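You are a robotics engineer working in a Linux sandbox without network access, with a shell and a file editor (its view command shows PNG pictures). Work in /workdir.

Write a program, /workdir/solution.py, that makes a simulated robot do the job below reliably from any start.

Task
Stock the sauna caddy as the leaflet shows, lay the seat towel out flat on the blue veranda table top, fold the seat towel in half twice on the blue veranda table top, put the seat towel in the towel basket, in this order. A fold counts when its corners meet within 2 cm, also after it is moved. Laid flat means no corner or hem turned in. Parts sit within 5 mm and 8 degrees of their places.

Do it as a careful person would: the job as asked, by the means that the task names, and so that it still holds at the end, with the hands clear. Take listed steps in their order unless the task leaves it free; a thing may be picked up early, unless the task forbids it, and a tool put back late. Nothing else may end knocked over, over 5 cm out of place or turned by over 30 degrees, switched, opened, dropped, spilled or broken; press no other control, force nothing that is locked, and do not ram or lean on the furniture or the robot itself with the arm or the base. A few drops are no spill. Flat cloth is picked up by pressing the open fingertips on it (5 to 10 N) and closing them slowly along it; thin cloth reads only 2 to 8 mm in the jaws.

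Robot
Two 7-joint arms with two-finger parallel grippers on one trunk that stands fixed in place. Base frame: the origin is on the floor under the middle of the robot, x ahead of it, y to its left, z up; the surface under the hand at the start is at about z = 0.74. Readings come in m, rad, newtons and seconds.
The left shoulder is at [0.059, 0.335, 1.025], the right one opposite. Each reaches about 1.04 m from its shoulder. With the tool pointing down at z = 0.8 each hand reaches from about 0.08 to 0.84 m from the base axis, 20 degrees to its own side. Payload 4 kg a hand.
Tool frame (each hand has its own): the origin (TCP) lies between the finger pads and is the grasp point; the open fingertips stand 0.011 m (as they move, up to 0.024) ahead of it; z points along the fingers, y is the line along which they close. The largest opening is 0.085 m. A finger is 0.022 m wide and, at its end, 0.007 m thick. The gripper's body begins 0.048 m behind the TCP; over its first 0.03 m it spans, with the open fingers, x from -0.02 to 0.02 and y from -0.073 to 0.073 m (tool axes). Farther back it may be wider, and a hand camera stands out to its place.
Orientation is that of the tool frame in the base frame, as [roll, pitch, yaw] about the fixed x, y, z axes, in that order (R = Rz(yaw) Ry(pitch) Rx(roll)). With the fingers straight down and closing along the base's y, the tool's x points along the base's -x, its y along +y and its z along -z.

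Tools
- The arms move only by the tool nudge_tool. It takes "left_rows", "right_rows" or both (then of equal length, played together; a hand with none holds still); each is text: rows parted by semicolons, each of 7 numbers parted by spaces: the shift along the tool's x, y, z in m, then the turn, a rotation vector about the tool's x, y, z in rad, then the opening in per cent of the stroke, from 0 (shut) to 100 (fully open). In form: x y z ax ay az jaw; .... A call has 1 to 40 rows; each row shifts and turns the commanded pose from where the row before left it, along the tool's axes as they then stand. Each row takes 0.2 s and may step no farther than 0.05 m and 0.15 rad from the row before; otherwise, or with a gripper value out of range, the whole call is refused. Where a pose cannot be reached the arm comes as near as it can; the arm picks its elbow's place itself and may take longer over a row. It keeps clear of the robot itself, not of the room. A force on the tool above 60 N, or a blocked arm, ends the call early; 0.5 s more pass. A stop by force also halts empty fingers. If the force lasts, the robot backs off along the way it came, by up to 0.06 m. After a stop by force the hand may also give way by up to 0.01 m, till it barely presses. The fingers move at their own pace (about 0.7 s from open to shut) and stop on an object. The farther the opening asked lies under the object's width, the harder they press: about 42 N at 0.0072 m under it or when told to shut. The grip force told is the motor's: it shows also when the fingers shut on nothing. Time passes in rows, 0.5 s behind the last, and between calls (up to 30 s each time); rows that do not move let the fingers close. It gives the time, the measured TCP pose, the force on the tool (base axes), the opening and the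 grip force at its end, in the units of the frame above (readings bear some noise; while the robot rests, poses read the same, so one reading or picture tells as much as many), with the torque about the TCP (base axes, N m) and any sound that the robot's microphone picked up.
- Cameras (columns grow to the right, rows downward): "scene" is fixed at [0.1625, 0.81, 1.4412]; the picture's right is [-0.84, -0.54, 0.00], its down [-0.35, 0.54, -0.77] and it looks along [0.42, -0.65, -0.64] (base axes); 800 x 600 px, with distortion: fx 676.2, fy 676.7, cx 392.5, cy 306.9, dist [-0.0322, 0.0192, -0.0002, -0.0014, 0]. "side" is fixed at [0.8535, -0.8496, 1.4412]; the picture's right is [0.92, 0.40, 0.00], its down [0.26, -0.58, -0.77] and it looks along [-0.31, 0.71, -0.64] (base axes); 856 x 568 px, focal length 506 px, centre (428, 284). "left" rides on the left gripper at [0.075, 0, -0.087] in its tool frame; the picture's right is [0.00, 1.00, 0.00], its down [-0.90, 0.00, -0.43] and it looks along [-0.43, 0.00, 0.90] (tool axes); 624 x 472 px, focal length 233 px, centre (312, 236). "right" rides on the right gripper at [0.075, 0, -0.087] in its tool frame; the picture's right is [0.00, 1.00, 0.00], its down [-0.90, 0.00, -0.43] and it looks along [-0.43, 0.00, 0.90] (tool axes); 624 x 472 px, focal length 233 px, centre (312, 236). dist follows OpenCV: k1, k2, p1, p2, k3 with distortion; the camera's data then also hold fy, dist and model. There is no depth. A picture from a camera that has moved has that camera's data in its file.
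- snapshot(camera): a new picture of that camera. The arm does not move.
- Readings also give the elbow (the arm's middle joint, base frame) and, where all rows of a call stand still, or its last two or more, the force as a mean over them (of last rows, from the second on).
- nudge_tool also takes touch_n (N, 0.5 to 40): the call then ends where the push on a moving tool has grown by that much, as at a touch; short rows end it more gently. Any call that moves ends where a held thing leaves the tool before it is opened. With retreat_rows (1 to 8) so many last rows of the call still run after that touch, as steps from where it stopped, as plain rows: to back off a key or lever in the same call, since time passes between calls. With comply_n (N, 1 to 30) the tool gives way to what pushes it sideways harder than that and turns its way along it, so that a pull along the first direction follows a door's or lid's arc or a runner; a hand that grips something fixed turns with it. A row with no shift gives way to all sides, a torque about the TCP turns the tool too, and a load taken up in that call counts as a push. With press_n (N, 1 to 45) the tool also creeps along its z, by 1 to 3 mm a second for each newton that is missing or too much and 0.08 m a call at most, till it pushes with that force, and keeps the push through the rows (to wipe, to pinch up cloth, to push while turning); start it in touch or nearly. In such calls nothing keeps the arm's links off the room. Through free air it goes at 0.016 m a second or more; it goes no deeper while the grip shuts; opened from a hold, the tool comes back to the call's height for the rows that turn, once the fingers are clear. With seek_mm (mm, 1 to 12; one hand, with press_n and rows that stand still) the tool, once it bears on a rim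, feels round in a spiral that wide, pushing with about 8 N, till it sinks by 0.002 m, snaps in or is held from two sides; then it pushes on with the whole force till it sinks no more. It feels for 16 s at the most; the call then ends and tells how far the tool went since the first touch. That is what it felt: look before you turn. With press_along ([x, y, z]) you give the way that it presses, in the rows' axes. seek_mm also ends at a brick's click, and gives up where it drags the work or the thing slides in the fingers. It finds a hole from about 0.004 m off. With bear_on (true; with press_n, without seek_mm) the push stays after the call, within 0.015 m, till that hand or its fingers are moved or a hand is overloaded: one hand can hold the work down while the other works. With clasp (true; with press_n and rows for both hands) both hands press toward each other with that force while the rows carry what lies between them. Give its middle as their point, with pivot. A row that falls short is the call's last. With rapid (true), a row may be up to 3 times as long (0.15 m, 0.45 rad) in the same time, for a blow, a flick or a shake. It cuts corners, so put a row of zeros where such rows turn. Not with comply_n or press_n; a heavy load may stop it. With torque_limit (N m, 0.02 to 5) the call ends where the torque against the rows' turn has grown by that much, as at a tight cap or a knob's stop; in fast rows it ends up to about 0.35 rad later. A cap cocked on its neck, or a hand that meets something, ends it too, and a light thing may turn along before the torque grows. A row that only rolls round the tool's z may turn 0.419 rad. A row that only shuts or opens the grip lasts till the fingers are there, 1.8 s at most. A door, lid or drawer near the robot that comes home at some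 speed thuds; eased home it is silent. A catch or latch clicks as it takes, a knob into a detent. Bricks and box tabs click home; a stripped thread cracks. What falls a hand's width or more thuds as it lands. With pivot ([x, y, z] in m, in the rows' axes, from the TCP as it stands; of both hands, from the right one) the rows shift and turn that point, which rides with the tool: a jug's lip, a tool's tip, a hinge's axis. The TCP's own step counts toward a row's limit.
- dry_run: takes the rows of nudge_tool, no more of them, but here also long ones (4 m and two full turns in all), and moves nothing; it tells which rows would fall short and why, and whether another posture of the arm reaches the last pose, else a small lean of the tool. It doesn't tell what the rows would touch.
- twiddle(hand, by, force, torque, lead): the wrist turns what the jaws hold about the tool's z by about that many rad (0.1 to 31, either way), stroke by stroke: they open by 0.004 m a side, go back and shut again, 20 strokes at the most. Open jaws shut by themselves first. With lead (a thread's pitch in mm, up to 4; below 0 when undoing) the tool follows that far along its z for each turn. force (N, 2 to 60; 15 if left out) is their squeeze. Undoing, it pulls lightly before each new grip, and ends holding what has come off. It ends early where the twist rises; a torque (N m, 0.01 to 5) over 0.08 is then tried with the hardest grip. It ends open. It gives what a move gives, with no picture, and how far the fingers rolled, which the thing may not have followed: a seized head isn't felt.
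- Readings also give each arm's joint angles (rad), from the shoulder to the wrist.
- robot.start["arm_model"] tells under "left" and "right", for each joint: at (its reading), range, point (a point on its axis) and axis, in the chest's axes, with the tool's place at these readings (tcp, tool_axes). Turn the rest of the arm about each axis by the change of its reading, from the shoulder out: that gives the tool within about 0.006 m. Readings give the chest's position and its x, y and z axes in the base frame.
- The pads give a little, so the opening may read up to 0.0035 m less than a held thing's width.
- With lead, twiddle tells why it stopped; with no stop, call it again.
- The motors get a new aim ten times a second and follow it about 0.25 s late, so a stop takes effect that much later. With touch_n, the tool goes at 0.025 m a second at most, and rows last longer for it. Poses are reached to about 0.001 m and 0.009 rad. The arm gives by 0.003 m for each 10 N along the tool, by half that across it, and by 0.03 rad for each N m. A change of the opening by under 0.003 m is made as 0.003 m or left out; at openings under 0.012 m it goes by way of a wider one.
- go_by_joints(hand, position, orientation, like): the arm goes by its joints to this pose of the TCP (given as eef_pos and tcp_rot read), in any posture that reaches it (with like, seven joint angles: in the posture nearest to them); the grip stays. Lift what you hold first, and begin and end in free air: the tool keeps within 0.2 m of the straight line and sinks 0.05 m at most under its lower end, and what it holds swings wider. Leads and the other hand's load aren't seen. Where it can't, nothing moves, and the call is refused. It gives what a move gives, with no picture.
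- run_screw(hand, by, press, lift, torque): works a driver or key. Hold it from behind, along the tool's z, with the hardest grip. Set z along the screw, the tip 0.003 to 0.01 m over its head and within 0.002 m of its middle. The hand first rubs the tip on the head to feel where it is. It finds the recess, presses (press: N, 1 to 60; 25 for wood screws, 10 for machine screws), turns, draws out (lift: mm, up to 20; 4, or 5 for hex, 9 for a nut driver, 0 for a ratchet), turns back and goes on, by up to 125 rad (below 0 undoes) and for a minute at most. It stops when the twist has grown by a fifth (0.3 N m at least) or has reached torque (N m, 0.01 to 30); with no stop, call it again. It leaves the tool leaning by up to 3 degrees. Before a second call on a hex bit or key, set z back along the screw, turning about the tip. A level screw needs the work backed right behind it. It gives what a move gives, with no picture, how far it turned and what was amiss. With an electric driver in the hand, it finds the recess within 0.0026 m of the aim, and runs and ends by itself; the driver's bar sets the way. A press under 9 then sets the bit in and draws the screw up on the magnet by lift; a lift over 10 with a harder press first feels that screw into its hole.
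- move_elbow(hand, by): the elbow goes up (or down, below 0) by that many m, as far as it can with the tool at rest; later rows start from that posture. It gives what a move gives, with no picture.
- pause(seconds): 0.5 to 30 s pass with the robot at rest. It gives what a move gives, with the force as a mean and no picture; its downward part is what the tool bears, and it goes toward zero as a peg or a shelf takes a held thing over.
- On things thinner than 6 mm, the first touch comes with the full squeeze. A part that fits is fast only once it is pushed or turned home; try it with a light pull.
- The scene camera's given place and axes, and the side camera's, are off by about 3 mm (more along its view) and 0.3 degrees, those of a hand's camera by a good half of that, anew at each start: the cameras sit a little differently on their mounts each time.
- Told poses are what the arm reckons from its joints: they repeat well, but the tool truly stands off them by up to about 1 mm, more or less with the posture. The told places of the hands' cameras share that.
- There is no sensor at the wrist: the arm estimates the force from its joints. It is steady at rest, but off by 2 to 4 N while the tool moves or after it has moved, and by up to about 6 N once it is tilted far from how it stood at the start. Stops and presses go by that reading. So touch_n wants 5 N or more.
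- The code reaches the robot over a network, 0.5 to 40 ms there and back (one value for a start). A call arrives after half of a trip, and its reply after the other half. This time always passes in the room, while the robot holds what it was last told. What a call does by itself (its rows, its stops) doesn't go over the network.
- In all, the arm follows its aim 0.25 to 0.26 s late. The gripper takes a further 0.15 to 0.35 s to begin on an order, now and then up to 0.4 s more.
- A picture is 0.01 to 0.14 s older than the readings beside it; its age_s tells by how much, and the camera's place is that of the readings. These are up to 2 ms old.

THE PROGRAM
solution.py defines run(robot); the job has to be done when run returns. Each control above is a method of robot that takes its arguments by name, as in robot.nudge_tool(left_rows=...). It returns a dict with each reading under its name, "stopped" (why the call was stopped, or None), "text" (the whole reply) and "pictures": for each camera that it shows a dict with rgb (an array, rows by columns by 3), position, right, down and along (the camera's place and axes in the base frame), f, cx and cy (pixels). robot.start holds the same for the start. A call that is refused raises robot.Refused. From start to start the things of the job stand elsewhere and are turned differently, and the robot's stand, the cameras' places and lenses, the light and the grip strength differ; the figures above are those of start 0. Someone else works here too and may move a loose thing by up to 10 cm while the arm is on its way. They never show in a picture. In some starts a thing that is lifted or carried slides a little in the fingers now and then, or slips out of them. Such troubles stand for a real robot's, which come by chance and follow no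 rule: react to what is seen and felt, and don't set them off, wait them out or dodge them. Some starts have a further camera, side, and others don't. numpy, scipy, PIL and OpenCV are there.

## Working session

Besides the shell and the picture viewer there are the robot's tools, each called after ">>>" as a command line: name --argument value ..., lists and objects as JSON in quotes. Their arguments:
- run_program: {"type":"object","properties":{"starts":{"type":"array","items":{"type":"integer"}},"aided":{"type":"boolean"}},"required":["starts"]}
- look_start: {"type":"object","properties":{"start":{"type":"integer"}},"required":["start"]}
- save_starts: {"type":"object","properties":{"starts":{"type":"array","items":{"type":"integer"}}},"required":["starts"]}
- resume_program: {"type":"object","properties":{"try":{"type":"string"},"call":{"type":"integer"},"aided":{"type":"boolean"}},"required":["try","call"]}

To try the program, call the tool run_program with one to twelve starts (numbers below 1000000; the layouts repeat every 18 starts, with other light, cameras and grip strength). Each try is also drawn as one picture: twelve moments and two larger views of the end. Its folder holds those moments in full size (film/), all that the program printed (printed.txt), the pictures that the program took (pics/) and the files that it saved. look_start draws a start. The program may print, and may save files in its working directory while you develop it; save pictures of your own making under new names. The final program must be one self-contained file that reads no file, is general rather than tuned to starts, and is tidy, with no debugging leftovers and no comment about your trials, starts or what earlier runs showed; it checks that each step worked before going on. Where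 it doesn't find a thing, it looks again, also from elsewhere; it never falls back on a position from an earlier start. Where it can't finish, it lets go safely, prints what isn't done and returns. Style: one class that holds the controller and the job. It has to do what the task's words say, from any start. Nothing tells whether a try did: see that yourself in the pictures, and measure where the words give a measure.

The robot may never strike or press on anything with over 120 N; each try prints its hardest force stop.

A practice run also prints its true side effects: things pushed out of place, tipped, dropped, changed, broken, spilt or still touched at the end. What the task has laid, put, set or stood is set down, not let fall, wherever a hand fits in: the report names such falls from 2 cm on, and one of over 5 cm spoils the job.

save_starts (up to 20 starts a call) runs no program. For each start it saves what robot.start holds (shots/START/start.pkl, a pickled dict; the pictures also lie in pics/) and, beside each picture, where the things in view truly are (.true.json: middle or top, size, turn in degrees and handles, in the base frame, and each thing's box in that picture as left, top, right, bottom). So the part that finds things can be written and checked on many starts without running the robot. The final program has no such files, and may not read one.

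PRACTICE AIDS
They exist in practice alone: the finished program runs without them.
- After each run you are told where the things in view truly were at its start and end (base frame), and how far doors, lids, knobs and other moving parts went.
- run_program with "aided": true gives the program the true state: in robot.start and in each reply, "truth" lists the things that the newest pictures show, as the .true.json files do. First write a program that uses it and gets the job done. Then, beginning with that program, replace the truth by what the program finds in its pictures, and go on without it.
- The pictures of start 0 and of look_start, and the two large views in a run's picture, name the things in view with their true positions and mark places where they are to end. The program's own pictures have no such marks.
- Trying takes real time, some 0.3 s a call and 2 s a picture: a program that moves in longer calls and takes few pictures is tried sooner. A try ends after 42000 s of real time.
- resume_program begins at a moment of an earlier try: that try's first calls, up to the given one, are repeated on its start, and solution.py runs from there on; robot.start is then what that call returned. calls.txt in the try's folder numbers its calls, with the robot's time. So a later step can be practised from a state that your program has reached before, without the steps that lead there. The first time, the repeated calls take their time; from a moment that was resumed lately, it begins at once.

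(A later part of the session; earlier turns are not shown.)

```bash
cd /workdir; sed -n 1,420p dev/core.py
```

```text
"""Stock the sauna caddy, then spread the seat towel, fold it twice and put it in its basket."""
from collections import namedtuple
from itertools import product

import cv2
import numpy as np
from scipy.optimize import least_squares
from scipy.spatial.distance import cdist
from scipy.spatial.transform import Rotation

TABLE = 0.74
STROKE = 0.085
UP = np.array([0.0, 0.0, 1.0])
SIDE = {"left": 1.0, "right": -1.0}
OTHER = {"left": "right", "right": "left"}
SHOULDER = {"left": np.array([0.06, 0.335, 1.025]), "right": np.array([0.06, -0.335, 1.025])}
POSTURE = [-0.2, 0.35, -0.5, 1.45, 0.2, 1.4, 2.4]

# A hand's pose. At yaw 0 the fingers close along y and the camera is on the robot's side;
# pitch leans the fingers away from the camera, roll leans them to the left.
Pose = namedtuple("Pose", "x y z yaw pitch roll gap", defaults=(0.0, 0.0, STROKE))

# Where both hands hold the towel: their middle, the fingertips' height over the table, the direction
# from the right hand to the left one, and their distance.
Hold = namedtuple("Hold", "x y lift angle span")

# A round part: its outline as (radius, height) from the foot up, the colour of each stretch of the
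# outline and of the top, the height of the fingertips on it, and its hole in the caddy's axes.
Part = namedtuple("Part", "name outline colours tips hole")
CAN = ((0.024, 0), (0.0265, 0.004), (0.0265, 0.083), (0.024, 0.092))
BOTTLE = ((0.017, 0), (0.017, 0.033), (0.017, 0.055), (0.017, 0.063), (0.0105, 0.074), (0.0115, 0.077), (0.0115, 0.09))
POT = ((0.0205, 0), (0.0205, 0.04), (0.021, 0.041), (0.021, 0.052))
SOAP = ((0.022, 0), (0.023, 0.002), (0.023, 0.034), (0.0215, 0.036))
BRUSH = ((0.0225, 0), (0.0225, 0.015), (0.024, 0.017), (0.024, 0.03), (0.011, 0.037), (0.011, 0.052),
         (0.0155, 0.054), (0.0155, 0.062), (0.012, 0.066))
PARTS = (  # in the leaflet's order
    Part("first can", CAN, (None, "red", None, "metal"), 0.05, (-0.035, 0.12)),
    Part("second can", CAN, (None, "red", None, "metal"), 0.05, (0.035, 0.12)),
    Part("green bottle", BOTTLE, ("green", None, "green", "green", None, "black", "black"), 0.036, (0.035, 0.043)),
    Part("brown bottle", BOTTLE, ("brown", None, "brown", "brown", None, "black", "black"), 0.036, (-0.035, 0.043)),
    Part("balm pot", POT, ("white", None, "blue", "blue"), 0.026, (0.035, -0.034)),
    Part("grey bottle", BOTTLE, ("grey", None, "grey", "grey", None, "black", "black"), 0.036, (-0.035, -0.034)),
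    Part("soap", SOAP, (None, "yellow", None, "yellow"), 0.0215, (-0.035, -0.111)),
    Part("brush", BRUSH, (None,) + ("wood",) * 8, 0.0215, (0.035, -0.111)),
)
CADDY_SIZE = (0.144, 0.32)
CADDY_TOP = TABLE + 0.022
CADDY_FLOOR = TABLE + 0.008
HOLE_PLAY = 0.0015
TALLEST = TABLE + 0.1
LEAFLET = (0.181, 0.42, 0.265)  # depth, width and height of the leaning sheet
BASKET = (0.275, 0.225, 0.04)
TABLE_DEPTH = 0.69
TOWEL = (0.43, 0.33)
STRIPE_PITCH = 0.068
CELL = 0.0015  # the grain of the towel's maps
SQUARE = np.array([(-0.5, -0.5), (0.5, -0.5), (0.5, 0.5), (-0.5, 0.5)])

# Cloth as seen from above: its outline (counter-clockwise) and area, a map of its red stripes with the
# place of that map's first cell, and whether the picture's border cuts it.
Cloth = namedtuple("Cloth", "outline area origin red cut")

# A hem as a polyline with the cloth on its left, the length of cloth that hangs from it, and how whole it looks.
Hem = namedtuple("Hem", "line drop merit")

# Colours as the middle and the spread of log(red / green), log(blue / green) and log(brightness).
COLOURS = {
    "table": ((-0.42, 0.26, -0.7), (0.14, 0.09, 0.6)), "black": ((0.06, -0.03, -1.45), (0.14, 0.12, 0.4)),
    "blue": ((-0.42, 0.41, -0.22), (0.15, 0.09, 0.25)), "brown": ((0.37, -0.28, -1.2), (0.14, 0.2, 0.4)),
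    "green": ((-0.53, -0.42, -1.1), (0.16, 0.18, 0.45)), "grey": ((-0.02, 0.03, -0.8), (0.09, 0.08, 0.35)),
    "metal": ((0.32, -0.3, -0.55), (0.18, 0.24, 0.35)), "red": ((1.1, 0.27, -0.7), (0.35, 0.16, 0.4)),
    "white": ((0.02, -0.03, -0.45), (0.08, 0.08, 0.45)), "wood": ((0.33, -0.5, -0.3), (0.08, 0.11, 0.4)),
    "yellow": ((0.07, -0.52, -0.2), (0.09, 0.2, 0.3)),
}


def spin(angle):
    """The matrix that turns plane vectors by an angle."""
    c, s = np.cos(angle), np.sin(angle)
    return np.array([[c, -s], [s, c]])


def heading(angle):
    return np.stack([np.cos(angle), np.sin(angle)], -1)


def bearing(vector):
    return np.arctan2(vector[1], vector[0])


def wrap(angle):
    return (angle + np.pi) % (2 * np.pi) - np.pi


def unit(vectors):
    return vectors / np.maximum(np.linalg.norm(vectors, axis=-1, keepdims=True), 1e-12)


def raised(points, z):
    """Plane points as space points at a height."""
    points = np.asarray(points, float)
    return np.concatenate([points, np.broadcast_to(z, points.shape[:-1])[..., None]], -1)


def tool_axes(pose):
    return Rotation.from_euler("ZYX", [pose.yaw, -pose.pitch, pose.roll]).as_matrix() * [-1, 1, -1]


def tip_reach(gap):
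    """How far the fingertips stand ahead of the grasp point."""
    return np.sqrt(0.057 ** 2 - (max(gap, 0.0) / 2 - 0.005) ** 2) - 0.0325


def hand_boxes(gap):
    """The hand as boxes (low corner, high corner) in the tool's axes; the first six are the fingers."""
    tip, half = tip_reach(gap), max(gap, 0.0) / 2
    finger = [((-0.011, half, tip - 0.042), (0.011, half + 0.015, tip)),
              ((-0.02, half + 0.004, tip - 0.062), (0.02, half + 0.034, tip - 0.04)),
              ((-0.02, 0.0, -0.1), (0.02, 0.058 + half / 3, -0.048))]
    mirrored = [((a[0], -b[1], a[2]), (b[0], -a[1], b[2])) for a, b in finger]
    body = [((-0.058, -0.025, -0.12), (0.0, 0.025, -0.079)), ((-0.04, -0.04, -0.2), (0.04, 0.04, -0.098)),
            ((0.066, -0.016, -0.115), (0.102, 0.016, -0.079)), ((0.0, -0.047, -0.175), (0.082, 0.047, -0.132))]
    return np.array(finger + mirrored + body)


def box_points(boxes, spacing):
    """Points that fill boxes, corners included."""
    clouds = []
    for low, high in boxes:
        ticks = [np.linspace(a, b, 2 + int((b - a) / spacing)) for a, b in zip(low, high)]
        clouds.append(np.stack(np.meshgrid(*ticks), -1).reshape(-1, 3))
    return np.vstack(clouds)


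def radius(part):
    return max(r for r, _ in part.outline)


def height(part):
    return part.outline[-1][1]


def project(view, points):
    """Pixels (column, row) of space points."""
    local = (points - view["origin"]) @ view["axes"].T
    return view["centre"] + view["f"] * local[..., :2] / np.maximum(local[..., 2:], 1e-3)


def on_plane(view, pixels, z):
    """Where the sight lines through pixels meet a level plane."""
    rays = raised((np.asarray(pixels, float) - view["centre"]) / view["f"], 1.0) @ view["axes"]
    return (view["origin"] + rays * (z - view["origin"][2]) / rays[..., 2:])[..., :2]


def sample(image, pixels):
    """An image's values at pixels; zero outside it."""
    flat = np.ascontiguousarray(pixels, np.float32).reshape(-1, 2)
    rows = -(-len(flat) // 1024)
    grid = np.resize(flat, (rows, 1024, 2))
    values = cv2.remap(image, grid, None, cv2.INTER_LINEAR, borderMode=cv2.BORDER_CONSTANT)
    return values.reshape(rows * 1024, -1)[:len(flat)].reshape(pixels.shape[:-1] + image.shape[2:])


def plane_grid(low, high, cell):
    """Plane points whose first index runs along x and whose second along y."""
    return np.stack(np.meshgrid(np.arange(low[0], high[0], cell), np.arange(low[1], high[1], cell), indexing="ij"), -1)


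def remounted(view, mount):
    """The view with its camera shifted and turned on its mount."""
    told_origin, told_axes = view["told"]
    return dict(view, origin=told_origin + mount[:3] @ told_axes,
                axes=Rotation.from_rotvec(mount[3:]).as_matrix() @ told_axes)


def image_normals(view, points, tangents):
    """Pixels of points on an edge, and the edge's normals in the picture."""
    pixels = project(view, points)
    along = unit(project(view, points + 1e-4 * tangents) - pixels)
    return pixels, along[:, ::-1] * [-1, 1]


def caddy_edges():
    """Points on the edges of the caddy's top, and tangents that have the wood on their left."""
    points, tangents = [], []
    corners = np.array([(-1, -1), (1, -1), (1, 1), (-1, 1)]) * CADDY_SIZE / 2
    for a, b in zip(corners, np.roll(corners, -1, 0)):
        shares = np.linspace(0.04, 0.96, int(np.linalg.norm(b - a) / 0.008))[:, None]
        points.append(a + shares * (b - a))
        tangents.append(unit(b - a) + 0 * shares)
    angles = np.linspace(0, 2 * np.pi, 24, endpoint=False)
    for part in PARTS:
        points.append(part.hole + (radius(part) + HOLE_PLAY) * heading(angles))
        tangents.append(heading(angles - np.pi / 2))
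    return np.vstack(points), np.vstack(tangents)


def placed(frame, points):
    """Points given in the axes of a frame (x, y, yaw), in the base frame."""
    return frame[:2] + np.asarray(points) @ spin(frame[2]).T


def within(frame, points):
    """Points of the base frame in the axes of a frame."""
    return (np.asarray(points) - frame[:2]) @ spin(frame[2])


def part_contour(part, foot, axis, eye):
    """The edges of a part that show from an eye point: points and tangents."""
    r, h = np.array(part.outline).T
    toward = eye - foot
    across = toward - axis * (toward @ axis)
    u = unit(across + 1e-9 * np.cross(axis, [0.3, 0.5, 0.8]))
    v = np.cross(axis, u)
    points, tangents = [], []
    angles = np.linspace(0, 2 * np.pi, 40, endpoint=False)[:, None]
    ring, round_ring = np.cos(angles) * u + np.sin(angles) * v, np.cos(angles) * v - np.sin(angles) * u
    slopes = np.arctan2(np.diff(r), np.diff(h))
    for i in range(len(r)):
        if i in (0, len(r) - 1) or slopes[i - 1] - slopes[i] > 0.2:
            points.append(foot + h[i] * axis + r[i] * ring)
            tangents.append(round_ring)
    for i in np.flatnonzero((np.abs(slopes) < 0.05) & (np.diff(h) > 0.005)):
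        if np.linalg.norm(across) > r[i]:
            graze = np.arccos(r[i] / np.linalg.norm(across))
            levels = np.arange(h[i] + 0.002, h[i + 1], 0.004)[:, None]
            for angle in (graze, -graze):
                points.append(foot + levels * axis + r[i] * (np.cos(angle) * u + np.sin(angle) * v))
                tangents.append(axis + 0 * levels)
    points, tangents = np.vstack(points), np.vstack(tangents)
    sight = points[:, None] - foot + np.linspace(0.001, 0.1, 50)[:, None] * unit(eye - points)[:, None]
    level = sight @ axis
    spread = np.linalg.norm(sight - level[..., None] * axis, axis=-1)
    shown = ~np.any(spread < np.interp(level, h, r, left=0, right=0) - 0.0004, axis=1)
    return points[shown], tangents[shown]


def likeness(view, colour):
    """How much each pixel looks like a colour rather than like the table or anything else (0 to 1)."""
    def density(name):
        middle, spread = np.float32(COLOURS[name])
        return np.exp(-0.5 * np.sum(((view["tint"] - middle) / spread) ** 2, axis=-1))

    if colour not in view:
        view[colour] = density(colour) / (density(colour) + (colour != "table") * density("table") + 0.05)
    return view[colour]


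def part_skin(part):
    """Spots on a part: colour, radius, angle from the viewer's side, height, outward and upward normal."""
    spots = [(part.colours[-1], 0.65 * part.outline[-1][0], angle, height(part), 0.0, 1.0) for angle in range(6)]
    for (r0, h0), (r1, h1), colour in zip(part.outline, part.outline[1:], part.colours):
        length = np.hypot(r1 - r0, h1 - h0)
        for share in ((0.5,) if length < 0.02 else (0.2, 0.5, 0.8)) if colour else ():
            spots += [(colour, r0 + share * (r1 - r0), angle, h0 + share * (h1 - h0), (h1 - h0) / length, (r0 - r1) / length)
                      for angle in (-0.8, 0.0, 0.8)]
    return spots


def colour_match(views, part, feet):
    """How well the pictures show a part's colours where it would stand on each of the feet (0 to 1)."""
    total, weights = 0.0, 0.0
    for view in views:
        toward = view["origin"] - feet
        azimuth, toward = np.arctan2(toward[..., 1], toward[..., 0]), unit(toward)
        for colour, r, angle, h, outward, upward in part_skin(part):
            out = heading(azimuth + angle)
            pixels = project(view, feet + raised(r * out, h))
            facing = np.maximum(np.sum(raised(outward * out, upward) * toward, axis=-1) - 0.15, 0)
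            weight = facing * sample(view["free"], pixels) * (0.3 if colour in ("black", "metal") else 1.0)
            weight = weight * (sample(view["rgb"], pixels).min(-1) < 0.8)  # glare tells nothing
            total, weights = total + weight * sample(likeness(view, colour), pixels), weights + weight
    return (total + 0.3) / (weights + 1.0)


def ring_match(views, part, grid, cell):
    """How well the pictures show a part's top and widest rim as circles round each point of a grid."""
    total, weights = 0.0, 0.0
    for r, h in {part.outline[-1], max(part.outline)}:
        patch = plane_grid((-20 * cell,) * 2, (20.5 * cell,) * 2, cell)
        ring = np.exp(-0.5 * ((np.linalg.norm(patch, axis=-1) - r) / (0.6 * cell)) ** 2)
        ring, double = np.float32(ring / ring.sum()), np.float32(2 * np.arctan2(patch[..., 1], patch[..., 0]))
        for view in views:
            pixels = project(view, raised(grid, TABLE + h))
            gx, gy = np.gradient(sample(view["soft"], pixels), axis=(0, 1))
            free = sample(view["free"], pixels)
            scale = free / (np.sum(gx * gx + gy * gy, axis=-1) + 0.03 ** 2)
            total = total + (cv2.filter2D(scale * np.sum(gx * gx - gy * gy, axis=-1), -1, ring * np.cos(double))
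                             + cv2.filter2D(scale * np.sum(2 * gx * gy, axis=-1), -1, ring * np.sin(double)))
            weights = weights + cv2.filter2D(free, -1, ring)
    return total / (weights + 1.0)


def peaks(image, count, spacing):
    """Indices of an image's highest local maxima."""
    image = np.float32(image)
    found = np.argwhere(image == cv2.dilate(image, np.ones((2 * spacing + 1,) * 2, np.uint8)))
    return tuple(found[np.argsort(-image[tuple(found.T)])[:count]].T)


def edge_support(view, points, tangents, shifts):
    """How much of an outline, moved by each of the shifts, lies on the picture's edges, and how much is in view."""
    _, normals = image_normals(view, points, tangents)
    pixels = project(view, points + shifts[:, None])
    gx, gy = sample(view["gx"], pixels), sample(view["gy"], pixels)
    across = np.linalg.norm(gx * normals[:, :1] + gy * normals[:, 1:], axis=-1)
    along = np.linalg.norm(gx * normals[:, 1:] - gy * normals[:, :1], axis=-1)
    strength = np.maximum(across - along, 0)
    free = sample(view["free"], pixels)
    return np.mean(free * strength / (strength + 0.04), axis=1), free.mean(1)


def locate_part(views, part, foot, span):
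    """Lay an upright part's outline on the pictures' edges, up to a span from a foot. Returns foot and support."""
    for reach, cell in ((span, max(span / 12, 0.001)), (max(span / 10, 0.001), 0.00025)):
        shifts = raised(plane_grid((-reach, -reach), (reach + cell / 2,) * 2, cell).reshape(-1, 2), 0.0)
        on_edges, in_view = np.sum([edge_support(view, *part_contour(part, foot, UP, view["origin"]), shifts)
                                    for view in views], axis=0)
        support = on_edges / np.maximum(in_view, 0.4 * len(views))
        foot = foot + shifts[np.argmax(support)]
    return foot, support.max()


def rim(corners, count):
    """Points along a flat outline's sides, away from its corners, and directions that lead inward."""
    points, inward = [], []
    for a, b, c in zip(corners, np.roll(corners, -1, 0), np.roll(corners, -2, 0)):
        shares = np.linspace(0.12, 0.88, count)[:, None]
        points.append(a + shares * (b - a))
        inward.append(unit(c - b) + 0 * shares)
    return np.vstack(points), np.vstack(inward)


def fit_outline(views, shade, corners, low, high):
    """The frame (x, y, yaw) between two bounds in which a light rectangle stands out best, and how well."""
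    points, inward = rim(np.array(corners), 6)
    images = [shade(view["soft"]) for view in views]
    for cell in (0.012, 0.004, 0.0015):
        shifts = raised(plane_grid(low, high, cell).reshape(-1, 1, 2), 0.0)
        best = (-1.0, None)
        for yaw in np.arange(low[2], high[2], 5 * cell):
            turn = Rotation.from_rotvec(yaw * UP).as_matrix()
            total, weights = 0.0, 0.0
            for view, image in zip(views, images):
                inner, outer = (project(view, shifts + (points + way * (cell + 0.001) * inward) @ turn.T) for way in (1, -1))
                free = sample(view["free"], inner) * sample(view["free"], outer)
                total = total + np.sum(free * np.tanh(10 * (sample(image, inner) - sample(image, outer))), axis=1)
                weights = weights + free.sum(1)
            merit = total / (weights + 3.0 * len(views))
            if merit.max() > best[0]:
                best = merit.max(), np.r_[shifts[np.argmax(merit), 0, :2], yaw]
        low, high = (best[1] + way * cell * np.array([1.2, 1.2, 6]) for way in (-1, 1))
    return best[1], best[0]


def find_leaflet(views):
    depth, width, top = LEAFLET
    corners = [(0, -width / 2, TABLE), (depth, -width / 2, TABLE + top), (depth, width / 2, TABLE + top), (0, width / 2, TABLE)]
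    return fit_outline(views, lambda soft: soft.min(-1), corners, (0.5, -0.1, -0.4), (0.95, 0.7, 0.4))


def find_basket(views, low=(0.3, -0.65, -0.8), high=(0.8, -0.1, 0.8)):
    corners = np.array([(-0.5, -0.5, 1), (0.5, -0.5, 1), (0.5, 0.5, 1), (-0.5, 0.5, 1)]) * BASKET + TABLE * UP
    return fit_outline(views, lambda soft: soft[..., 0] - 0.5 * soft[..., 2], corners, low, high)


def warmth(view, grid, z=TABLE + 0.003):
    """For the points of a level grid: log(red / blue), log(red / green), red, and whether they are in view."""
    pixels = project(view, raised(grid, z))
    red, green, blue = np.moveaxis(np.log(sample(view["rgb"], pixels) + 0.02), -1, 0)
    return cv2.GaussianBlur(red - blue, (0, 0), 0.8), red - green, np.exp(red), sample(view["free"], pixels) > 0.5


def table_front(view):
    """The x of the table's front edge, or None if too little of it shows."""
    grid = plane_grid((0.1, -0.4), (0.7, 0.4), 0.003)
    warm, _, _, shown = warmth(view, grid)
    blue = cv2.morphologyEx(np.uint8(shown & (warm < np.percentile(warm[shown], 8) + 0.3)), cv2.MORPH_OPEN, np.ones((9, 9)))
    first = blue.argmax(0)
    edge = grid[first[(first > 3) & shown[first - 3, np.arange(len(first))]], 0, 0]
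    return np.percentile(edge, 30) if len(edge) > 40 else None


def map_cloth(view, grid, clear):
    """The largest red-striped thing that lies on the clear part of the blue table, or None."""
    warm, redness, light, shown = warmth(view, grid)
    clear = clear & shown
    table = np.percentile(warm[clear], 20) if clear.any() else 0.0
    other = clear & (warm > table + 0.35)
    if other.sum() < 3000:
        return None
    lit = light > 0.38 * np.percentile(light[other], 95)  # the table is warm too where it lies in deep shadow
    mask = np.uint8(clear & lit & (warm > 0.4 * table + 0.6 * np.median(warm[other & lit])))
    mask = cv2.morphologyEx(cv2.morphologyEx(mask, cv2.MORPH_CLOSE, np.ones((3, 3))), cv2.MORPH_OPEN, np.ones((2, 2)))
    stripes = redness > np.median(redness[other & lit]) + 0.35
    contours = cv2.findContours(mask, cv2.RETR_EXTERNAL, cv2.CHAIN_APPROX_NONE)[0]
    for contour in sorted(contours, key=cv2.contourArea, reverse=True)[:3]:
        mask = cv2.drawContours(np.zeros_like(mask), [contour], 0, 1, cv2.FILLED)
        if np.sum(mask & stripes) > 100:
            return Cloth(grid[0, 0] + contour[:, 0, ::-1] * CELL, mask.sum() * CELL ** 2, grid[0, 0],
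                         np.float32(mask & stripes), np.any(cv2.dilate(mask, np.ones((7, 7))) & ~shown))
    return None


def spaced(outline, step):
    """A closed outline's points at equal steps."""
    closed = np.vstack([outline, outline[:1]])
    way = np.r_[0, np.cumsum(np.linalg.norm(np.diff(closed, axis=0), axis=1))]
    ticks = np.arange(0, way[-1], step)
    return np.stack([np.interp(ticks, way, column) for column in closed.T], -1)


def vertices(outline, play):
    """The corners of the polygon that follows an outline within some play."""
    return cv2.approxPolyDP(np.float32(outline), play, True)[:, 0].astype(float)


def leftward(vector):
    return unit(vector)[..., ::-1] * [-1, 1]
```

```bash
cd /workdir; sed -n 420,900p dev/core.py
```

```text
def red_along(cloth, line, depths):
    """For points along a polyline with the cloth on its left: whether red lies at any of some depths inside."""
    length = np.linalg.norm(np.diff(line, axis=0), axis=1).sum()
    probes = spaced(line, 0.002)[:int(length / 0.002) + 1, None] + np.array(depths)[:, None] * leftward(line[-1] - line[0])
    return sample(cloth.red, ((probes - cloth.origin) / CELL)[..., ::-1]).max(1) > 0.5


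def leg(cloth, point, reach):
    """The way from a point of the outline to the one that lies a reach farther along it (or back, below 0)."""
    onward = np.roll(cloth.outline, -np.linalg.norm(cloth.outline - point, axis=1).argmin(), 0)[::int(np.sign(reach))]
    return onward[np.argmax(np.linalg.norm(onward - point, axis=1) > abs(reach))] - point


def bluntness(cloth, point, reaches):
    """How far the outline is from a square corner with straight legs at a point (rad)."""
    ahead, behind = (np.array([bearing(leg(cloth, point, way * reach)) for reach in reaches]) for way in (1, -1))
    return np.abs(wrap(behind[:, None] - ahead - np.pi / 2)).max()


def find_hems(cloth):
    """Stretches of the outline that look like hems; the stripes run along the short hems and across the long ones."""
    corners = vertices(cloth.outline, 0.003)
    blunt = np.array([min(bluntness(cloth, corner, (0.025, 0.06)), 1.0) for corner in corners])
    hems = []
    for first in range(len(corners)):
        for count in range(2, min(len(corners), 10) + 1):
            chosen = (first + np.arange(count)) % len(corners)
            line = corners[chosen]
            chord = np.linalg.norm(line[-1] - line[0])
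            if not 0.235 < chord < TOWEL[0] + 0.025 or np.any(unit(np.diff(line, axis=0)) @ unit(line[-1] - line[0]) < 0.7):
                continue
            flaws = 0.15 * blunt[chosen[[0, -1]]].sum() + 2 * np.abs((line - line[0]) @ leftward(line[-1] - line[0])).max()
            lined = red_along(cloth, line, np.arange(0.001, 0.022, 0.002)).mean()
            crossings = 0.002 * np.diff(np.flatnonzero(np.diff(np.int8(red_along(cloth, line, (0.012, 0.014)))) > 0))
            if lined > 0.8 and chord < TOWEL[1] + 0.025:
                hems.append(Hem(line, TOWEL[0], chord / TOWEL[1] - flaws - (1 - lined)))
            elif chord > 0.8 * TOWEL[0] and np.sum(np.abs(crossings - STRIPE_PITCH) < 0.007) >= 4:
                hems.append(Hem(line, TOWEL[1], chord / TOWEL[0] - flaws))
    return hems


def find_corners(cloth):
    """Places where the outline shows one of the towel's own corners, and the way from each into the cloth."""
    found = []
    for point in vertices(cloth.outline, 0.003):
        ahead, behind = leg(cloth, point, 0.035), leg(cloth, point, -0.035)
        lined = [red_along(cloth, point + np.array(line), np.arange(0.001, 0.022, 0.002)).mean()
                 for line in ((0.15 * ahead, ahead), (behind, 0.15 * behind))]
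        if bluntness(cloth, point, (0.018, 0.035)) < 0.45 and max(lined) > 0.85 and min(lined) < 0.7:
            found.append((point, unit(unit(ahead) + unit(behind))))
    return found


def find_tip(cloth, direction):
    """The outline's farthest point in a direction, and the way from there into the cloth."""
    tip = cloth.outline[np.argmax(cloth.outline @ direction)]
    ahead, behind = bearing(leg(cloth, tip, 0.035)), bearing(leg(cloth, tip, -0.035))
    return tip, heading(ahead + (behind - ahead) % (2 * np.pi) / 2)


def fit_sheet(cloth):
    """The four corners of straight sides laid along the outline, and how far the outline strays from them."""
    points = spaced(cloth.outline, 0.003)
    corners = cv2.boxPoints(cv2.minAreaRect(np.float32(points))).astype(float)
    for _ in range(3):
        normals = leftward(np.roll(corners, -1, 0) - corners)
        nearest = np.abs(np.sum((points[:, None] - corners) * normals, axis=-1)).argmin(1)
        if np.bincount(nearest, minlength=4).min() < 5:
            break
        lines = np.array([cv2.fitLine(np.float32(1000 * points[nearest == side]), cv2.DIST_L1, 0, 0.01, 0.01)[:, 0]
                          for side in range(4)])
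        normals = leftward(lines[:, :2])
        levels = np.sum(normals * lines[:, 2:], axis=1) / 1000
        corners = np.array([np.linalg.lstsq(normals[[side - 1, side]], levels[[side - 1, side]], rcond=None)[0]
                            for side in range(4)])
    strays = np.linalg.norm(spaced(corners, 0.002)[:, None] - points, axis=-1)
    return corners, max(strays.min(0).max(), strays.min(1).max())


def hold_between(left, right):
    """The hold whose fingertips are at two points, given as x, y and height over the table."""
    return Hold(*(left + right) / 2, np.pi / 2 + wrap(bearing(left - right) - np.pi / 2), np.linalg.norm(left - right))


def shifted(hold, step, rise=0.0):
    return hold._replace(x=hold.x + step[0], y=hold.y + step[1], lift=hold.lift + rise)


class SaunaJob:
    """The controller of both arms and the job that they do."""

    def __init__(self, robot):
        self.robot = robot
        self.state = robot.start
        self.mount = {hand: np.zeros(6) for hand in SIDE}
        self.goal = {hand: Pose(0, 0, 0, 0.0) for hand in SIDE}
        for hand in SIDE:
            self.resync(hand)
        self.caddy = None
        self.leaflet = None
        self.basket = None
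        self.front = None
        self.site = None
        self.hold = None
        self.twist = {}
        self.last_held = np.zeros(2)
        self.loose = {}
        self.stocked = []

    # ---- arms ----

    def tool(self, hand):
        """The measured place and axes of a tool."""
        return (np.array(self.state[hand + "_eef_pos"]),
                Rotation.from_euler("xyz", self.state[hand + "_tcp_rot"]).as_matrix())

    def width(self, hand):
        return self.state[hand + "_gripper_width"]

    def resync(self, hand):
        """Take the measured pose as the hand's goal."""
        place, axes = self.tool(hand)
        yaw, pitch, roll = Rotation.from_matrix(axes * [-1, 1, -1]).as_euler("ZYX")
        old = self.goal[hand]
        self.goal[hand] = Pose(*place, old.yaw + wrap(yaw - old.yaw), -pitch, roll, old.gap)

    def move(self, paths, pace=0.045, rest=0, **options):
        """Lead each hand of `paths` through its list of poses. Returns whether they arrived."""
        rows = {hand: [] for hand in paths}
        at = {hand: self.tool(hand) for hand in paths}
        for leg in zip(*paths.values()):
            ends = dict(zip(paths, leg))
            count = max(int(np.ceil(max(np.linalg.norm(end[:3] - at[hand][0]) / pace,
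                                        np.linalg.norm(np.subtract(end, self.goal[hand])[3:6]) / 0.12, 1)))
                        for hand, end in ends.items())
            for hand, end in ends.items():
                begin = np.array(self.goal[hand])
                begin[:3] = at[hand][0]
                for share in np.arange(1, count + 1) / count:
                    pose = Pose(*(begin + share * (end - begin)))
                    place, axes = at[hand]
                    at[hand] = np.array(pose[:3]), tool_axes(pose)
                    step = np.r_[(at[hand][0] - place) @ axes, Rotation.from_matrix(axes.T @ at[hand][1]).as_rotvec()]
                    rows[hand].append((step, end.gap))
                self.goal[hand] = end
        for hand in paths:
            rows[hand] += [(np.zeros(6), self.goal[hand].gap)] * rest
        for first in range(0, len(rows[hand]), 40):
            texts = {hand + "_rows": "; ".join(" ".join(f"{v:.5f}" for v in step) + f" {100 * np.clip(gap / STROKE, 0, 1):.1f}"
                                               for step, gap in rows[hand][first:first + 40]) for hand in paths}
            self.state = self.robot.nudge_tool(**texts, **options)
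            if self.state["stopped"] or "out of reach" in self.state["text"]:
                break
        arrived = not self.state["stopped"]
        for hand in paths:
            place, axes = self.tool(hand)
            miss = np.linalg.norm(place - at[hand][0])
            if self.state["stopped"] or miss > 0.01 or Rotation.from_matrix(axes.T @ at[hand][1]).magnitude() > 0.025:
                self.resync(hand)
            arrived = arrived and miss < 0.015
        return arrived

    def go(self, hand, *poses, **options):
        return self.move({hand: poses}, **options)

    def rise(self, hand, z):
        if self.goal[hand].z < z:
            self.go(hand, self.goal[hand]._replace(z=z))

    def set_gap(self, hand, gap, rest=1):
        """Move only the fingers."""
        self.goal[hand] = self.goal[hand]._replace(gap=gap)
        row = f"0 0 0 0 0 0 {100 * np.clip(gap / STROKE, 0, 1):.1f}"
        self.state = self.robot.nudge_tool(**{hand + "_rows": "; ".join([row] * (1 + rest))})

    def wrist_yaw(self, hand, place, yaw):
        """The turn equal to yaw that the wrist can reach at a place, and how far it is from the wrist's ends."""
        azimuth = bearing(np.subtract(place[:2], SHOULDER[hand][:2]))
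        wound = (SIDE[hand] * (yaw - azimuth) + 0.3) % (2 * np.pi) - 0.3
        return azimuth + SIDE[hand] * wound, min(wound - 0.12, 5.45 - wound)

    def spare_reach(self, hand, pose):
        """How far a pose lies inside what the arm's length and the wrist's bend allow."""
        along = tool_axes(pose)[:, 2]
        wrist = pose[:3] - 0.31 * along - SHOULDER[hand]
        span = np.linalg.norm(wrist)
        slant = np.arccos(np.clip((span ** 2 + 0.314 ** 2 - 0.421 ** 2) / (2 * span * 0.314), -1, 1))
        return min(0.728 - span, 0.2 * (1.95 + slant - np.arccos(wrist @ along / span)))

    def park_pose(self, hand):
        return Pose(0.4, 0.3 * SIDE[hand], 1.12, 0.2 * SIDE[hand], gap=self.goal[hand].gap)

    def home(self, hand):
        """Go to the parking place in the usual posture."""
        pose = self.park_pose(hand)
        self.rise(hand, 1.05)
        self.state = self.robot.go_by_joints(hand=hand, position=list(pose[:3]), like=POSTURE,
                                             orientation=Rotation.from_matrix(tool_axes(pose)).as_euler("xyz").tolist())
        self.goal[hand] = pose
        self.resync(hand)

    # ---- pictures ----

    def look(self, hand):
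        """A picture from a hand's camera, with its gradients and a mask of what the fingers leave free."""
        picture = self.robot.snapshot(camera=hand)["pictures"][hand]
        return self.make_view(hand, picture, self.tool(hand), self.width(hand))

    def make_view(self, hand, picture, tool, gap):
        rgb = np.asarray(picture["rgb"], np.float32) / 255
        told = np.array(picture["position"]), np.array([picture[key] for key in ("right", "down", "along")])
        view = remounted(dict(hand=hand, rgb=rgb, told=told, f=picture["f"], tool=tool,
                              centre=np.array([picture["cx"], picture["cy"]]) - 0.5), self.mount[hand])
        soft = view["soft"] = cv2.GaussianBlur(np.sqrt(rgb), (0, 0), 0.7)
        view["gx"], view["gy"] = (cv2.Sobel(soft, cv2.CV_32F, *order) / 8 for order in ((1, 0), (0, 1)))
        logs = np.log(soft ** 2 + 0.02)
        view["tint"] = np.dstack([logs[..., 0] - logs[..., 1], logs[..., 2] - logs[..., 1], logs.max(-1)])
        free = np.ones(rgb.shape[:2], np.float32)
        for box in hand_boxes(gap)[:6]:
            corners = project(view, tool[0] + box_points([box], 1.0) @ tool[1].T)
            cv2.fillConvexPoly(free, cv2.convexHull(corners.astype(np.int32)), 0)
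        view["free"] = cv2.erode(free, np.ones((9, 9), np.uint8), borderType=cv2.BORDER_CONSTANT, borderValue=0)
        return view

    # ---- the caddy ----

    def spot_caddy(self, view):
        """The caddy's frame by a match of its light top and dark holes, and how good the match is."""
        cell = 0.004
        grid = plane_grid(view["origin"][:2] - 0.6, view["origin"][:2] + 0.6, cell)
        pixels = project(view, raised(grid, CADDY_TOP))
        red = np.sqrt(cv2.GaussianBlur(view["rgb"][..., 0], (0, 0), 1.0))
        free = sample(view["free"], pixels)
        image = free * sample(red, pixels) + (1 - free) * 0.6
        patch = plane_grid((-0.184, -0.184), (0.186, 0.186), cell)
        best = (-1.0, None)
        for yaw in np.arange(0, 2 * np.pi, np.pi / 36):
            local = patch @ spin(yaw)
            outside = (np.abs(local) - np.array(CADDY_SIZE) / 2).max(-1)
            wood = outside < 0
            for part in PARTS:
                wood &= np.linalg.norm(local - part.hole, axis=-1) > radius(part) + HOLE_PLAY
            counted = (outside < 0.012).astype(np.float32)
            stencil = counted * (wood - wood.sum() / counted.sum()).astype(np.float32)
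            total, squares = (cv2.filter2D(values, -1, counted) for values in (image, image ** 2))
            spread = np.sqrt(np.maximum(squares - total ** 2 / counted.sum(), 0) + 0.002 * counted.sum())
            match = cv2.filter2D(image, -1, stencil) / (spread * np.linalg.norm(stencil))
            peak = np.unravel_index(np.argmax(match), match.shape)
            if match[peak] > best[0]:
                best = match[peak], np.r_[grid[peak], yaw]
        return best[1], best[0]

    def caddy_hits(self, view, frame, reach):
        """Where the caddy's edges show near their expected pixels: indices, pixels and normals."""
        points, tangents = caddy_edges()
        pixels, normals = image_normals(view, raised(placed(frame, points), CADDY_TOP), raised(tangents @ spin(frame[2]).T, 0))
        offsets = np.arange(-reach - 1, reach + 1.01, 0.5)
        lines = pixels[:, None] + offsets[:, None] * normals[:, None]
        profile = sample(cv2.GaussianBlur(view["rgb"][..., 0], (0, 0), 0.6), lines)
        fall = profile[:, :-2] - profile[:, 2:]
        peak = 1 + np.argmax(fall[:, 1:-1], axis=1)
        before, at, after = (fall[np.arange(len(fall)), peak + k] for k in (-1, 0, 1))
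        offset = offsets[peak + 1] + 0.25 * np.clip((after - before) / np.maximum(2 * at - before - after, 1e-6), -1, 1)
        clear = sample(view["free"], lines).min(1) > 0.5
        found = np.flatnonzero(clear & (at > 0.02) & (at >= before) & (at >= after))
        return found, (pixels + offset[:, None] * normals)[found], normals[found], clear.sum()

    def fit_caddy(self, views, frame, reaches=(5, 2.5, 1.5), calibrate=False):
        """Fit the caddy's frame to its edges, and the camera's mount too if asked. Returns frame and support."""
        hand, points = views[0]["hand"], caddy_edges()[0]
        values = np.r_[frame, 0.0, self.mount[hand]]
        free = 10 if calibrate else 4
        doubt = np.r_[0.02, 0.02, 0.2, 0.3, 0.002, 0.002, 0.004, [0.004] * 3]
        expected = np.r_[frame, np.zeros(7)]

        def misses(trial, hits, softness):
            trial = np.r_[trial, values[free:]]
            rims = raised(placed(trial, points), CADDY_TOP)
            gaps = np.concatenate([((project(remounted(view, trial[4:]), rims[found]) - pixels) * normals).sum(1) + trial[3]
                                   for view, (found, pixels, normals, _) in zip(views, hits)])
            return np.r_[gaps / (1 + (gaps / softness) ** 2) ** 0.35, 0.6 * ((trial - expected) / doubt)[:free]]

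        for reach in reaches:
            hits = [self.caddy_hits(remounted(view, values[4:]), values, reach) for view in views]
            fit = least_squares(misses, values[:free], args=(hits, reach / 4), x_scale=doubt[:free], max_nfev=15)
            values[:free] = fit.x
        support = np.sum(np.abs(misses(fit.x, hits, np.inf)[:-free]) < 0.7) / max(sum(hit[3] for hit in hits), 60)
        if calibrate and support > 0.5 and np.all(np.abs(values[4:]) < 4 * doubt[4:]):
            self.mount[hand] = values[4:]
        return values[:3], support

    def find_caddy(self, view):
        """The caddy's frame in a picture, tried both ways round, and its support."""
        frame = self.spot_caddy(view)[0]
        flipped = np.r_[placed(frame, (0, 0.009)), frame[2] + np.pi]
        guesses = [frame, flipped] + ([] if self.caddy is None else [self.caddy])
        return max((self.fit_caddy([view], guess) for guess in guesses), key=lambda fit: fit[1])

    def calibrate(self, views):
        """See the caddy from three more sides, to learn its place and how the left camera truly sits."""
        views = list(views)
        base = self.wrist_yaw("left", self.caddy, bearing(self.caddy[:2] - SHOULDER["left"][:2]) + 0.25)[0]
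        for turn, z in ((0.0, 0.97), (1.5, 0.92), (3.0, 0.95)):
            self.go("left", Pose(*self.caddy[:2], z, base + turn), rest=2)
            views.append(self.look("left"))
        frame, support = self.fit_caddy(views, self.caddy, (8, 4, 2, 1.5), calibrate=True)
        self.note("calibrated", frame, support, self.mount["left"] * 1000)
        if self.mount["left"].any():
            self.caddy = frame

    # ---- picking and placing ----

    def obstacles(self, spared):
        """All but one part, as upright posts: rows of x, y, radius, top."""
        posts = [(*place, radius(part), TABLE + height(part)) for part, place in self.loose.items() if part != spared]
        posts += [(*placed(self.caddy, part.hole), radius(part), CADDY_FLOOR + height(part))
                  for part in self.stocked if part != spared]
        if self.leaflet is not None:
            face = plane_grid((0.0, -0.21), (0.181, 0.211), 0.015).reshape(-1, 2)
            posts += list(np.c_[placed(self.leaflet, face), np.full(len(face), 0.01), TABLE + 0.015 + 1.45 * face[:, 0]])
        if self.basket is not None:
            posts += [(*place, 0.005, TABLE + BASKET[2]) for place in spaced(placed(self.basket, SQUARE * BASKET[:2]), 0.01)]
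            posts += [(*place, 0.003, CADDY_TOP) for place in spaced(placed(self.caddy, SQUARE * CADDY_SIZE), 0.01)]
        return np.array(posts).reshape(-1, 4)

    def clearance(self, pose, cloud, posts):
        """The least distance between a hand's points at a pose and the posts."""
        points = pose[:3] + cloud @ tool_axes(pose).T
        beside = np.linalg.norm(points[:, None, :2] - posts[:, :2], axis=-1) - posts[:, 2]
        return np.maximum(beside, points[:, None, 2] - posts[:, 3]).min(initial=1.0)

    def plan_grip(self, part, foot, pitches, play):
        """The pose in which the left hand best holds a part that stands at a place."""
        gap = 2 * radius(part) + 2 * play
        cloud = np.vstack([box_points(hand_boxes(gap)[:6], 0.012), box_points(hand_boxes(gap)[6:], 0.025)])
        posts = self.obstacles(part)
        posts = posts[np.linalg.norm(posts[:, :2] - foot[:2], axis=1) < 0.2]
        best = (-np.inf, None)
        for pitch in pitches:
            level = foot[2] + part.tips + 0.011 * abs(np.sin(pitch)) + tip_reach(2 * radius(part)) * np.cos(pitch)
            for angle in np.arange(0, 2 * np.pi, np.pi / 24):
                yaw, slack = self.wrist_yaw("left", foot, angle)
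                pose = Pose(*foot[:2], level, yaw, pitch, 0.0, gap)
                spare = self.spare_reach("left", pose._replace(z=level + TALLEST + 0.02 - TABLE))
                if slack > 0 and spare > 0:
                    merit = (min(self.clearance(pose, cloud, posts), 0.018) - 0.012 * abs(pitch)
                             - 0.0008 * abs(yaw - self.goal["left"].yaw) - 0.0004 * abs(yaw - 1.5))
                    if merit > best[0]:
                        best = merit, pose
        return best[1]

    def survey(self, turn):
        """Pictures of the table's left half; each turn takes them from other places."""
        views = []
        dx, dy = 0.05 * min(turn, 1) * heading(2.4 * turn)
        self.home("left")
        for x, y, pitch in ((0.38, 0.42, 0.2), (0.35, 0.26, 0.1), (0.38, 0.06, 0.2), (0.57, 0.1, 0.0), (0.58, 0.42, 0.0)):
            place = np.array([x + dx, y + dy])
            self.go("left", Pose(*place, 1.07, max(bearing(place - SHOULDER["left"][:2]) + 0.25, 0.0), pitch), rest=1)
            views.append(self.look("left"))
        return views

    def find_parts(self, views):
        """Note where the parts stand that are not yet in the caddy."""
        grid = plane_grid((0.18, -0.25), (0.9, 0.76), 0.002)
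        taken = (np.abs(within(self.caddy, grid)) < np.add(CADDY_SIZE, 0.03) / 2).all(-1)
        if self.leaflet is not None:
            local = within(self.leaflet, grid)
            taken |= (local[..., 0] > -0.01) & (np.abs(local[..., 1]) < LEAFLET[1] / 2)
        guesses = []
        for part in PARTS:
            if part not in self.stocked:
                rings = ring_match(views, part, grid, 0.002) * ~taken
                best = peaks(rings, 60, 5)
                feet = raised(grid[best], TABLE)
                for foot in feet[np.argsort(-rings[best] * (0.15 + colour_match(views, part, feet)))[:5]]:
                    foot, support = locate_part(views, part, foot, 0.005)
                    guesses.append((support ** 2 * colour_match(views, part, foot[None])[0], support, part, foot[:2]))
        self.loose = {}
        for merit, support, part, place in sorted(guesses, key=lambda guess: -guess[0]):
            apart = all(np.linalg.norm(place - other) > 0.03 for other in self.loose.values())
            if part not in self.loose and apart and support > 0.3 and merit > 0.035:
                self.loose[part] = place
                self.note("found", part.name, place, round(support, 2), round(merit, 3))

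    def take_stock(self, turn):
        """Find the caddy, the leaflet and the loose parts. Returns whether the caddy was found."""
        views = self.survey(turn)
        leaflet, contrast = find_leaflet(views)
        if contrast > 0.3:
            self.leaflet = leaflet
        caddy, support = max((self.find_caddy(view) for view in (views[0], views[-1])), key=lambda fit: fit[1])
        self.note("leaflet", leaflet, round(contrast, 2), "caddy", caddy, round(support, 2))
        if support < 0.45:
            return False
        self.caddy = caddy
        if not self.mount["left"].any():
            self.calibrate([views[0], views[-1]])
            views = [remounted(view, self.mount["left"]) for view in views]
        self.find_parts(views)
        return True

    def holds(self, part):
        return abs(self.width("left") - 2 * radius(part) + 0.001) < 0.0035

    def pick(self, part):
        """Grip a standing part. Returns the hand's pose, or None if the part is not where it was."""
        foot = raised(self.loose[part], TABLE)
        grip = self.plan_grip(part, foot, (0.0, 0.2, -0.2, 0.35, -0.35), 0.008)
        if grip is None:
            return None
        hover = grip._replace(z=TALLEST + 0.045 + 0.04 * abs(grip.pitch))
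        now = self.goal["left"]
        self.go("left", now._replace(z=max(now.z, hover.z)), hover, rest=1)
        seen, support = locate_part([self.look("left")], part, foot, 0.012)
        self.note("hover", part.name, np.round(grip, 3), np.round((seen - foot) * 1000, 1), round(support, 2))
        if support < 0.3:
            return None
        grip = grip._replace(x=seen[0], y=seen[1])
        self.go("left", grip._replace(z=hover.z - 0.015))
        if self.go("left", grip, touch_n=8):
            self.set_gap("left", 2 * radius(part) - 0.006)
            self.note("shut", self.width("left"), self.state["left_finger_force"])
            if self.holds(part):
                return self.goal["left"]
            self.set_gap("left", grip.gap)
        self.go("left", self.goal["left"]._replace(z=hover.z))
        return None

    def check_caddy(self):
        """Look whether the caddy still stands where it stood, and follow it if it has moved a little."""
        frame, support = self.fit_caddy([self.look("left")], self.caddy, (4, 2, 1.5))
        self.note("caddy", np.round((frame - self.caddy) * 1000, 1), round(support, 2))
        if support > 0.4:
            self.caddy = frame
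        return support > 0.25 and np.linalg.norm(frame[:2] - self.caddy[:2]) < 0.0015

    def seat(self, part, pose):
        """Lower the held part into its hole, feeling round it if the part meets the rim."""
        hole = placed(self.caddy, part.hole)
        for offset in ((0, 0), (0.002, 0), (-0.002, 0), (0, 0.002), (0, -0.002), (0.004, 0), (-0.004, 0)):
            x, y = placed(np.r_[hole, pose.yaw], offset)
            aim = pose._replace(x=x, y=y)
            self.go("left", self.goal["left"]._replace(z=pose.z + 0.024), aim._replace(z=pose.z + 0.024), rest=1)
            self.go("left", aim._replace(z=pose.z - 0.004), touch_n=6)
            self.note("down", offset, np.round((self.tool("left")[0] - aim[:3]) * 1000, 1))
            if self.tool("left")[0][2] < pose.z + 0.011:
                return True
        return False

    def let_go(self, part):
        self.set_gap("left", 2 * radius(part) + 0.008)
        self.rise("left", TALLEST + 0.045 + 0.04 * abs(self.goal["left"].pitch))

    def stock(self, part):
        """Move a part from the table to its hole. Returns whether it sits there."""
        grip = self.pick(part)
        if grip is None:
            return False
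        hole = raised(placed(self.caddy, part.hole), CADDY_FLOOR)
        pose = self.plan_grip(part, hole, (grip.pitch,), 0.004)
        lifted = grip._replace(z=grip.z + TALLEST + 0.012 - TABLE)
        if pose is not None and self.go("left", lifted) and self.holds(part):
            pose = pose._replace(gap=grip.gap)
            if self.go("left", pose._replace(z=lifted.z), rest=1) and self.holds(part) and self.check_caddy():
                x, y = placed(self.caddy, part.hole)
                self.go("left", pose._replace(x=x, y=y, z=pose.z + 0.035), rest=1)
                if self.holds(part) and self.check_caddy() and self.seat(part, pose):
                    self.let_go(part)
                    hole[:2] = placed(self.caddy, part.hole)
                    seen, support = locate_part([self.look("left")], part, hole, 0.006)
                    self.note("after", np.round((seen - hole) * 1000, 1), round(support, 2))
                    return support > 0.25
        if self.holds(part):
            self.go("left", self.goal["left"]._replace(z=lifted.z), lifted, grip._replace(z=grip.z + 0.02))
            self.go("left", grip._replace(z=grip.z - 0.004), touch_n=6)
        self.let_go(part)
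        return False
```

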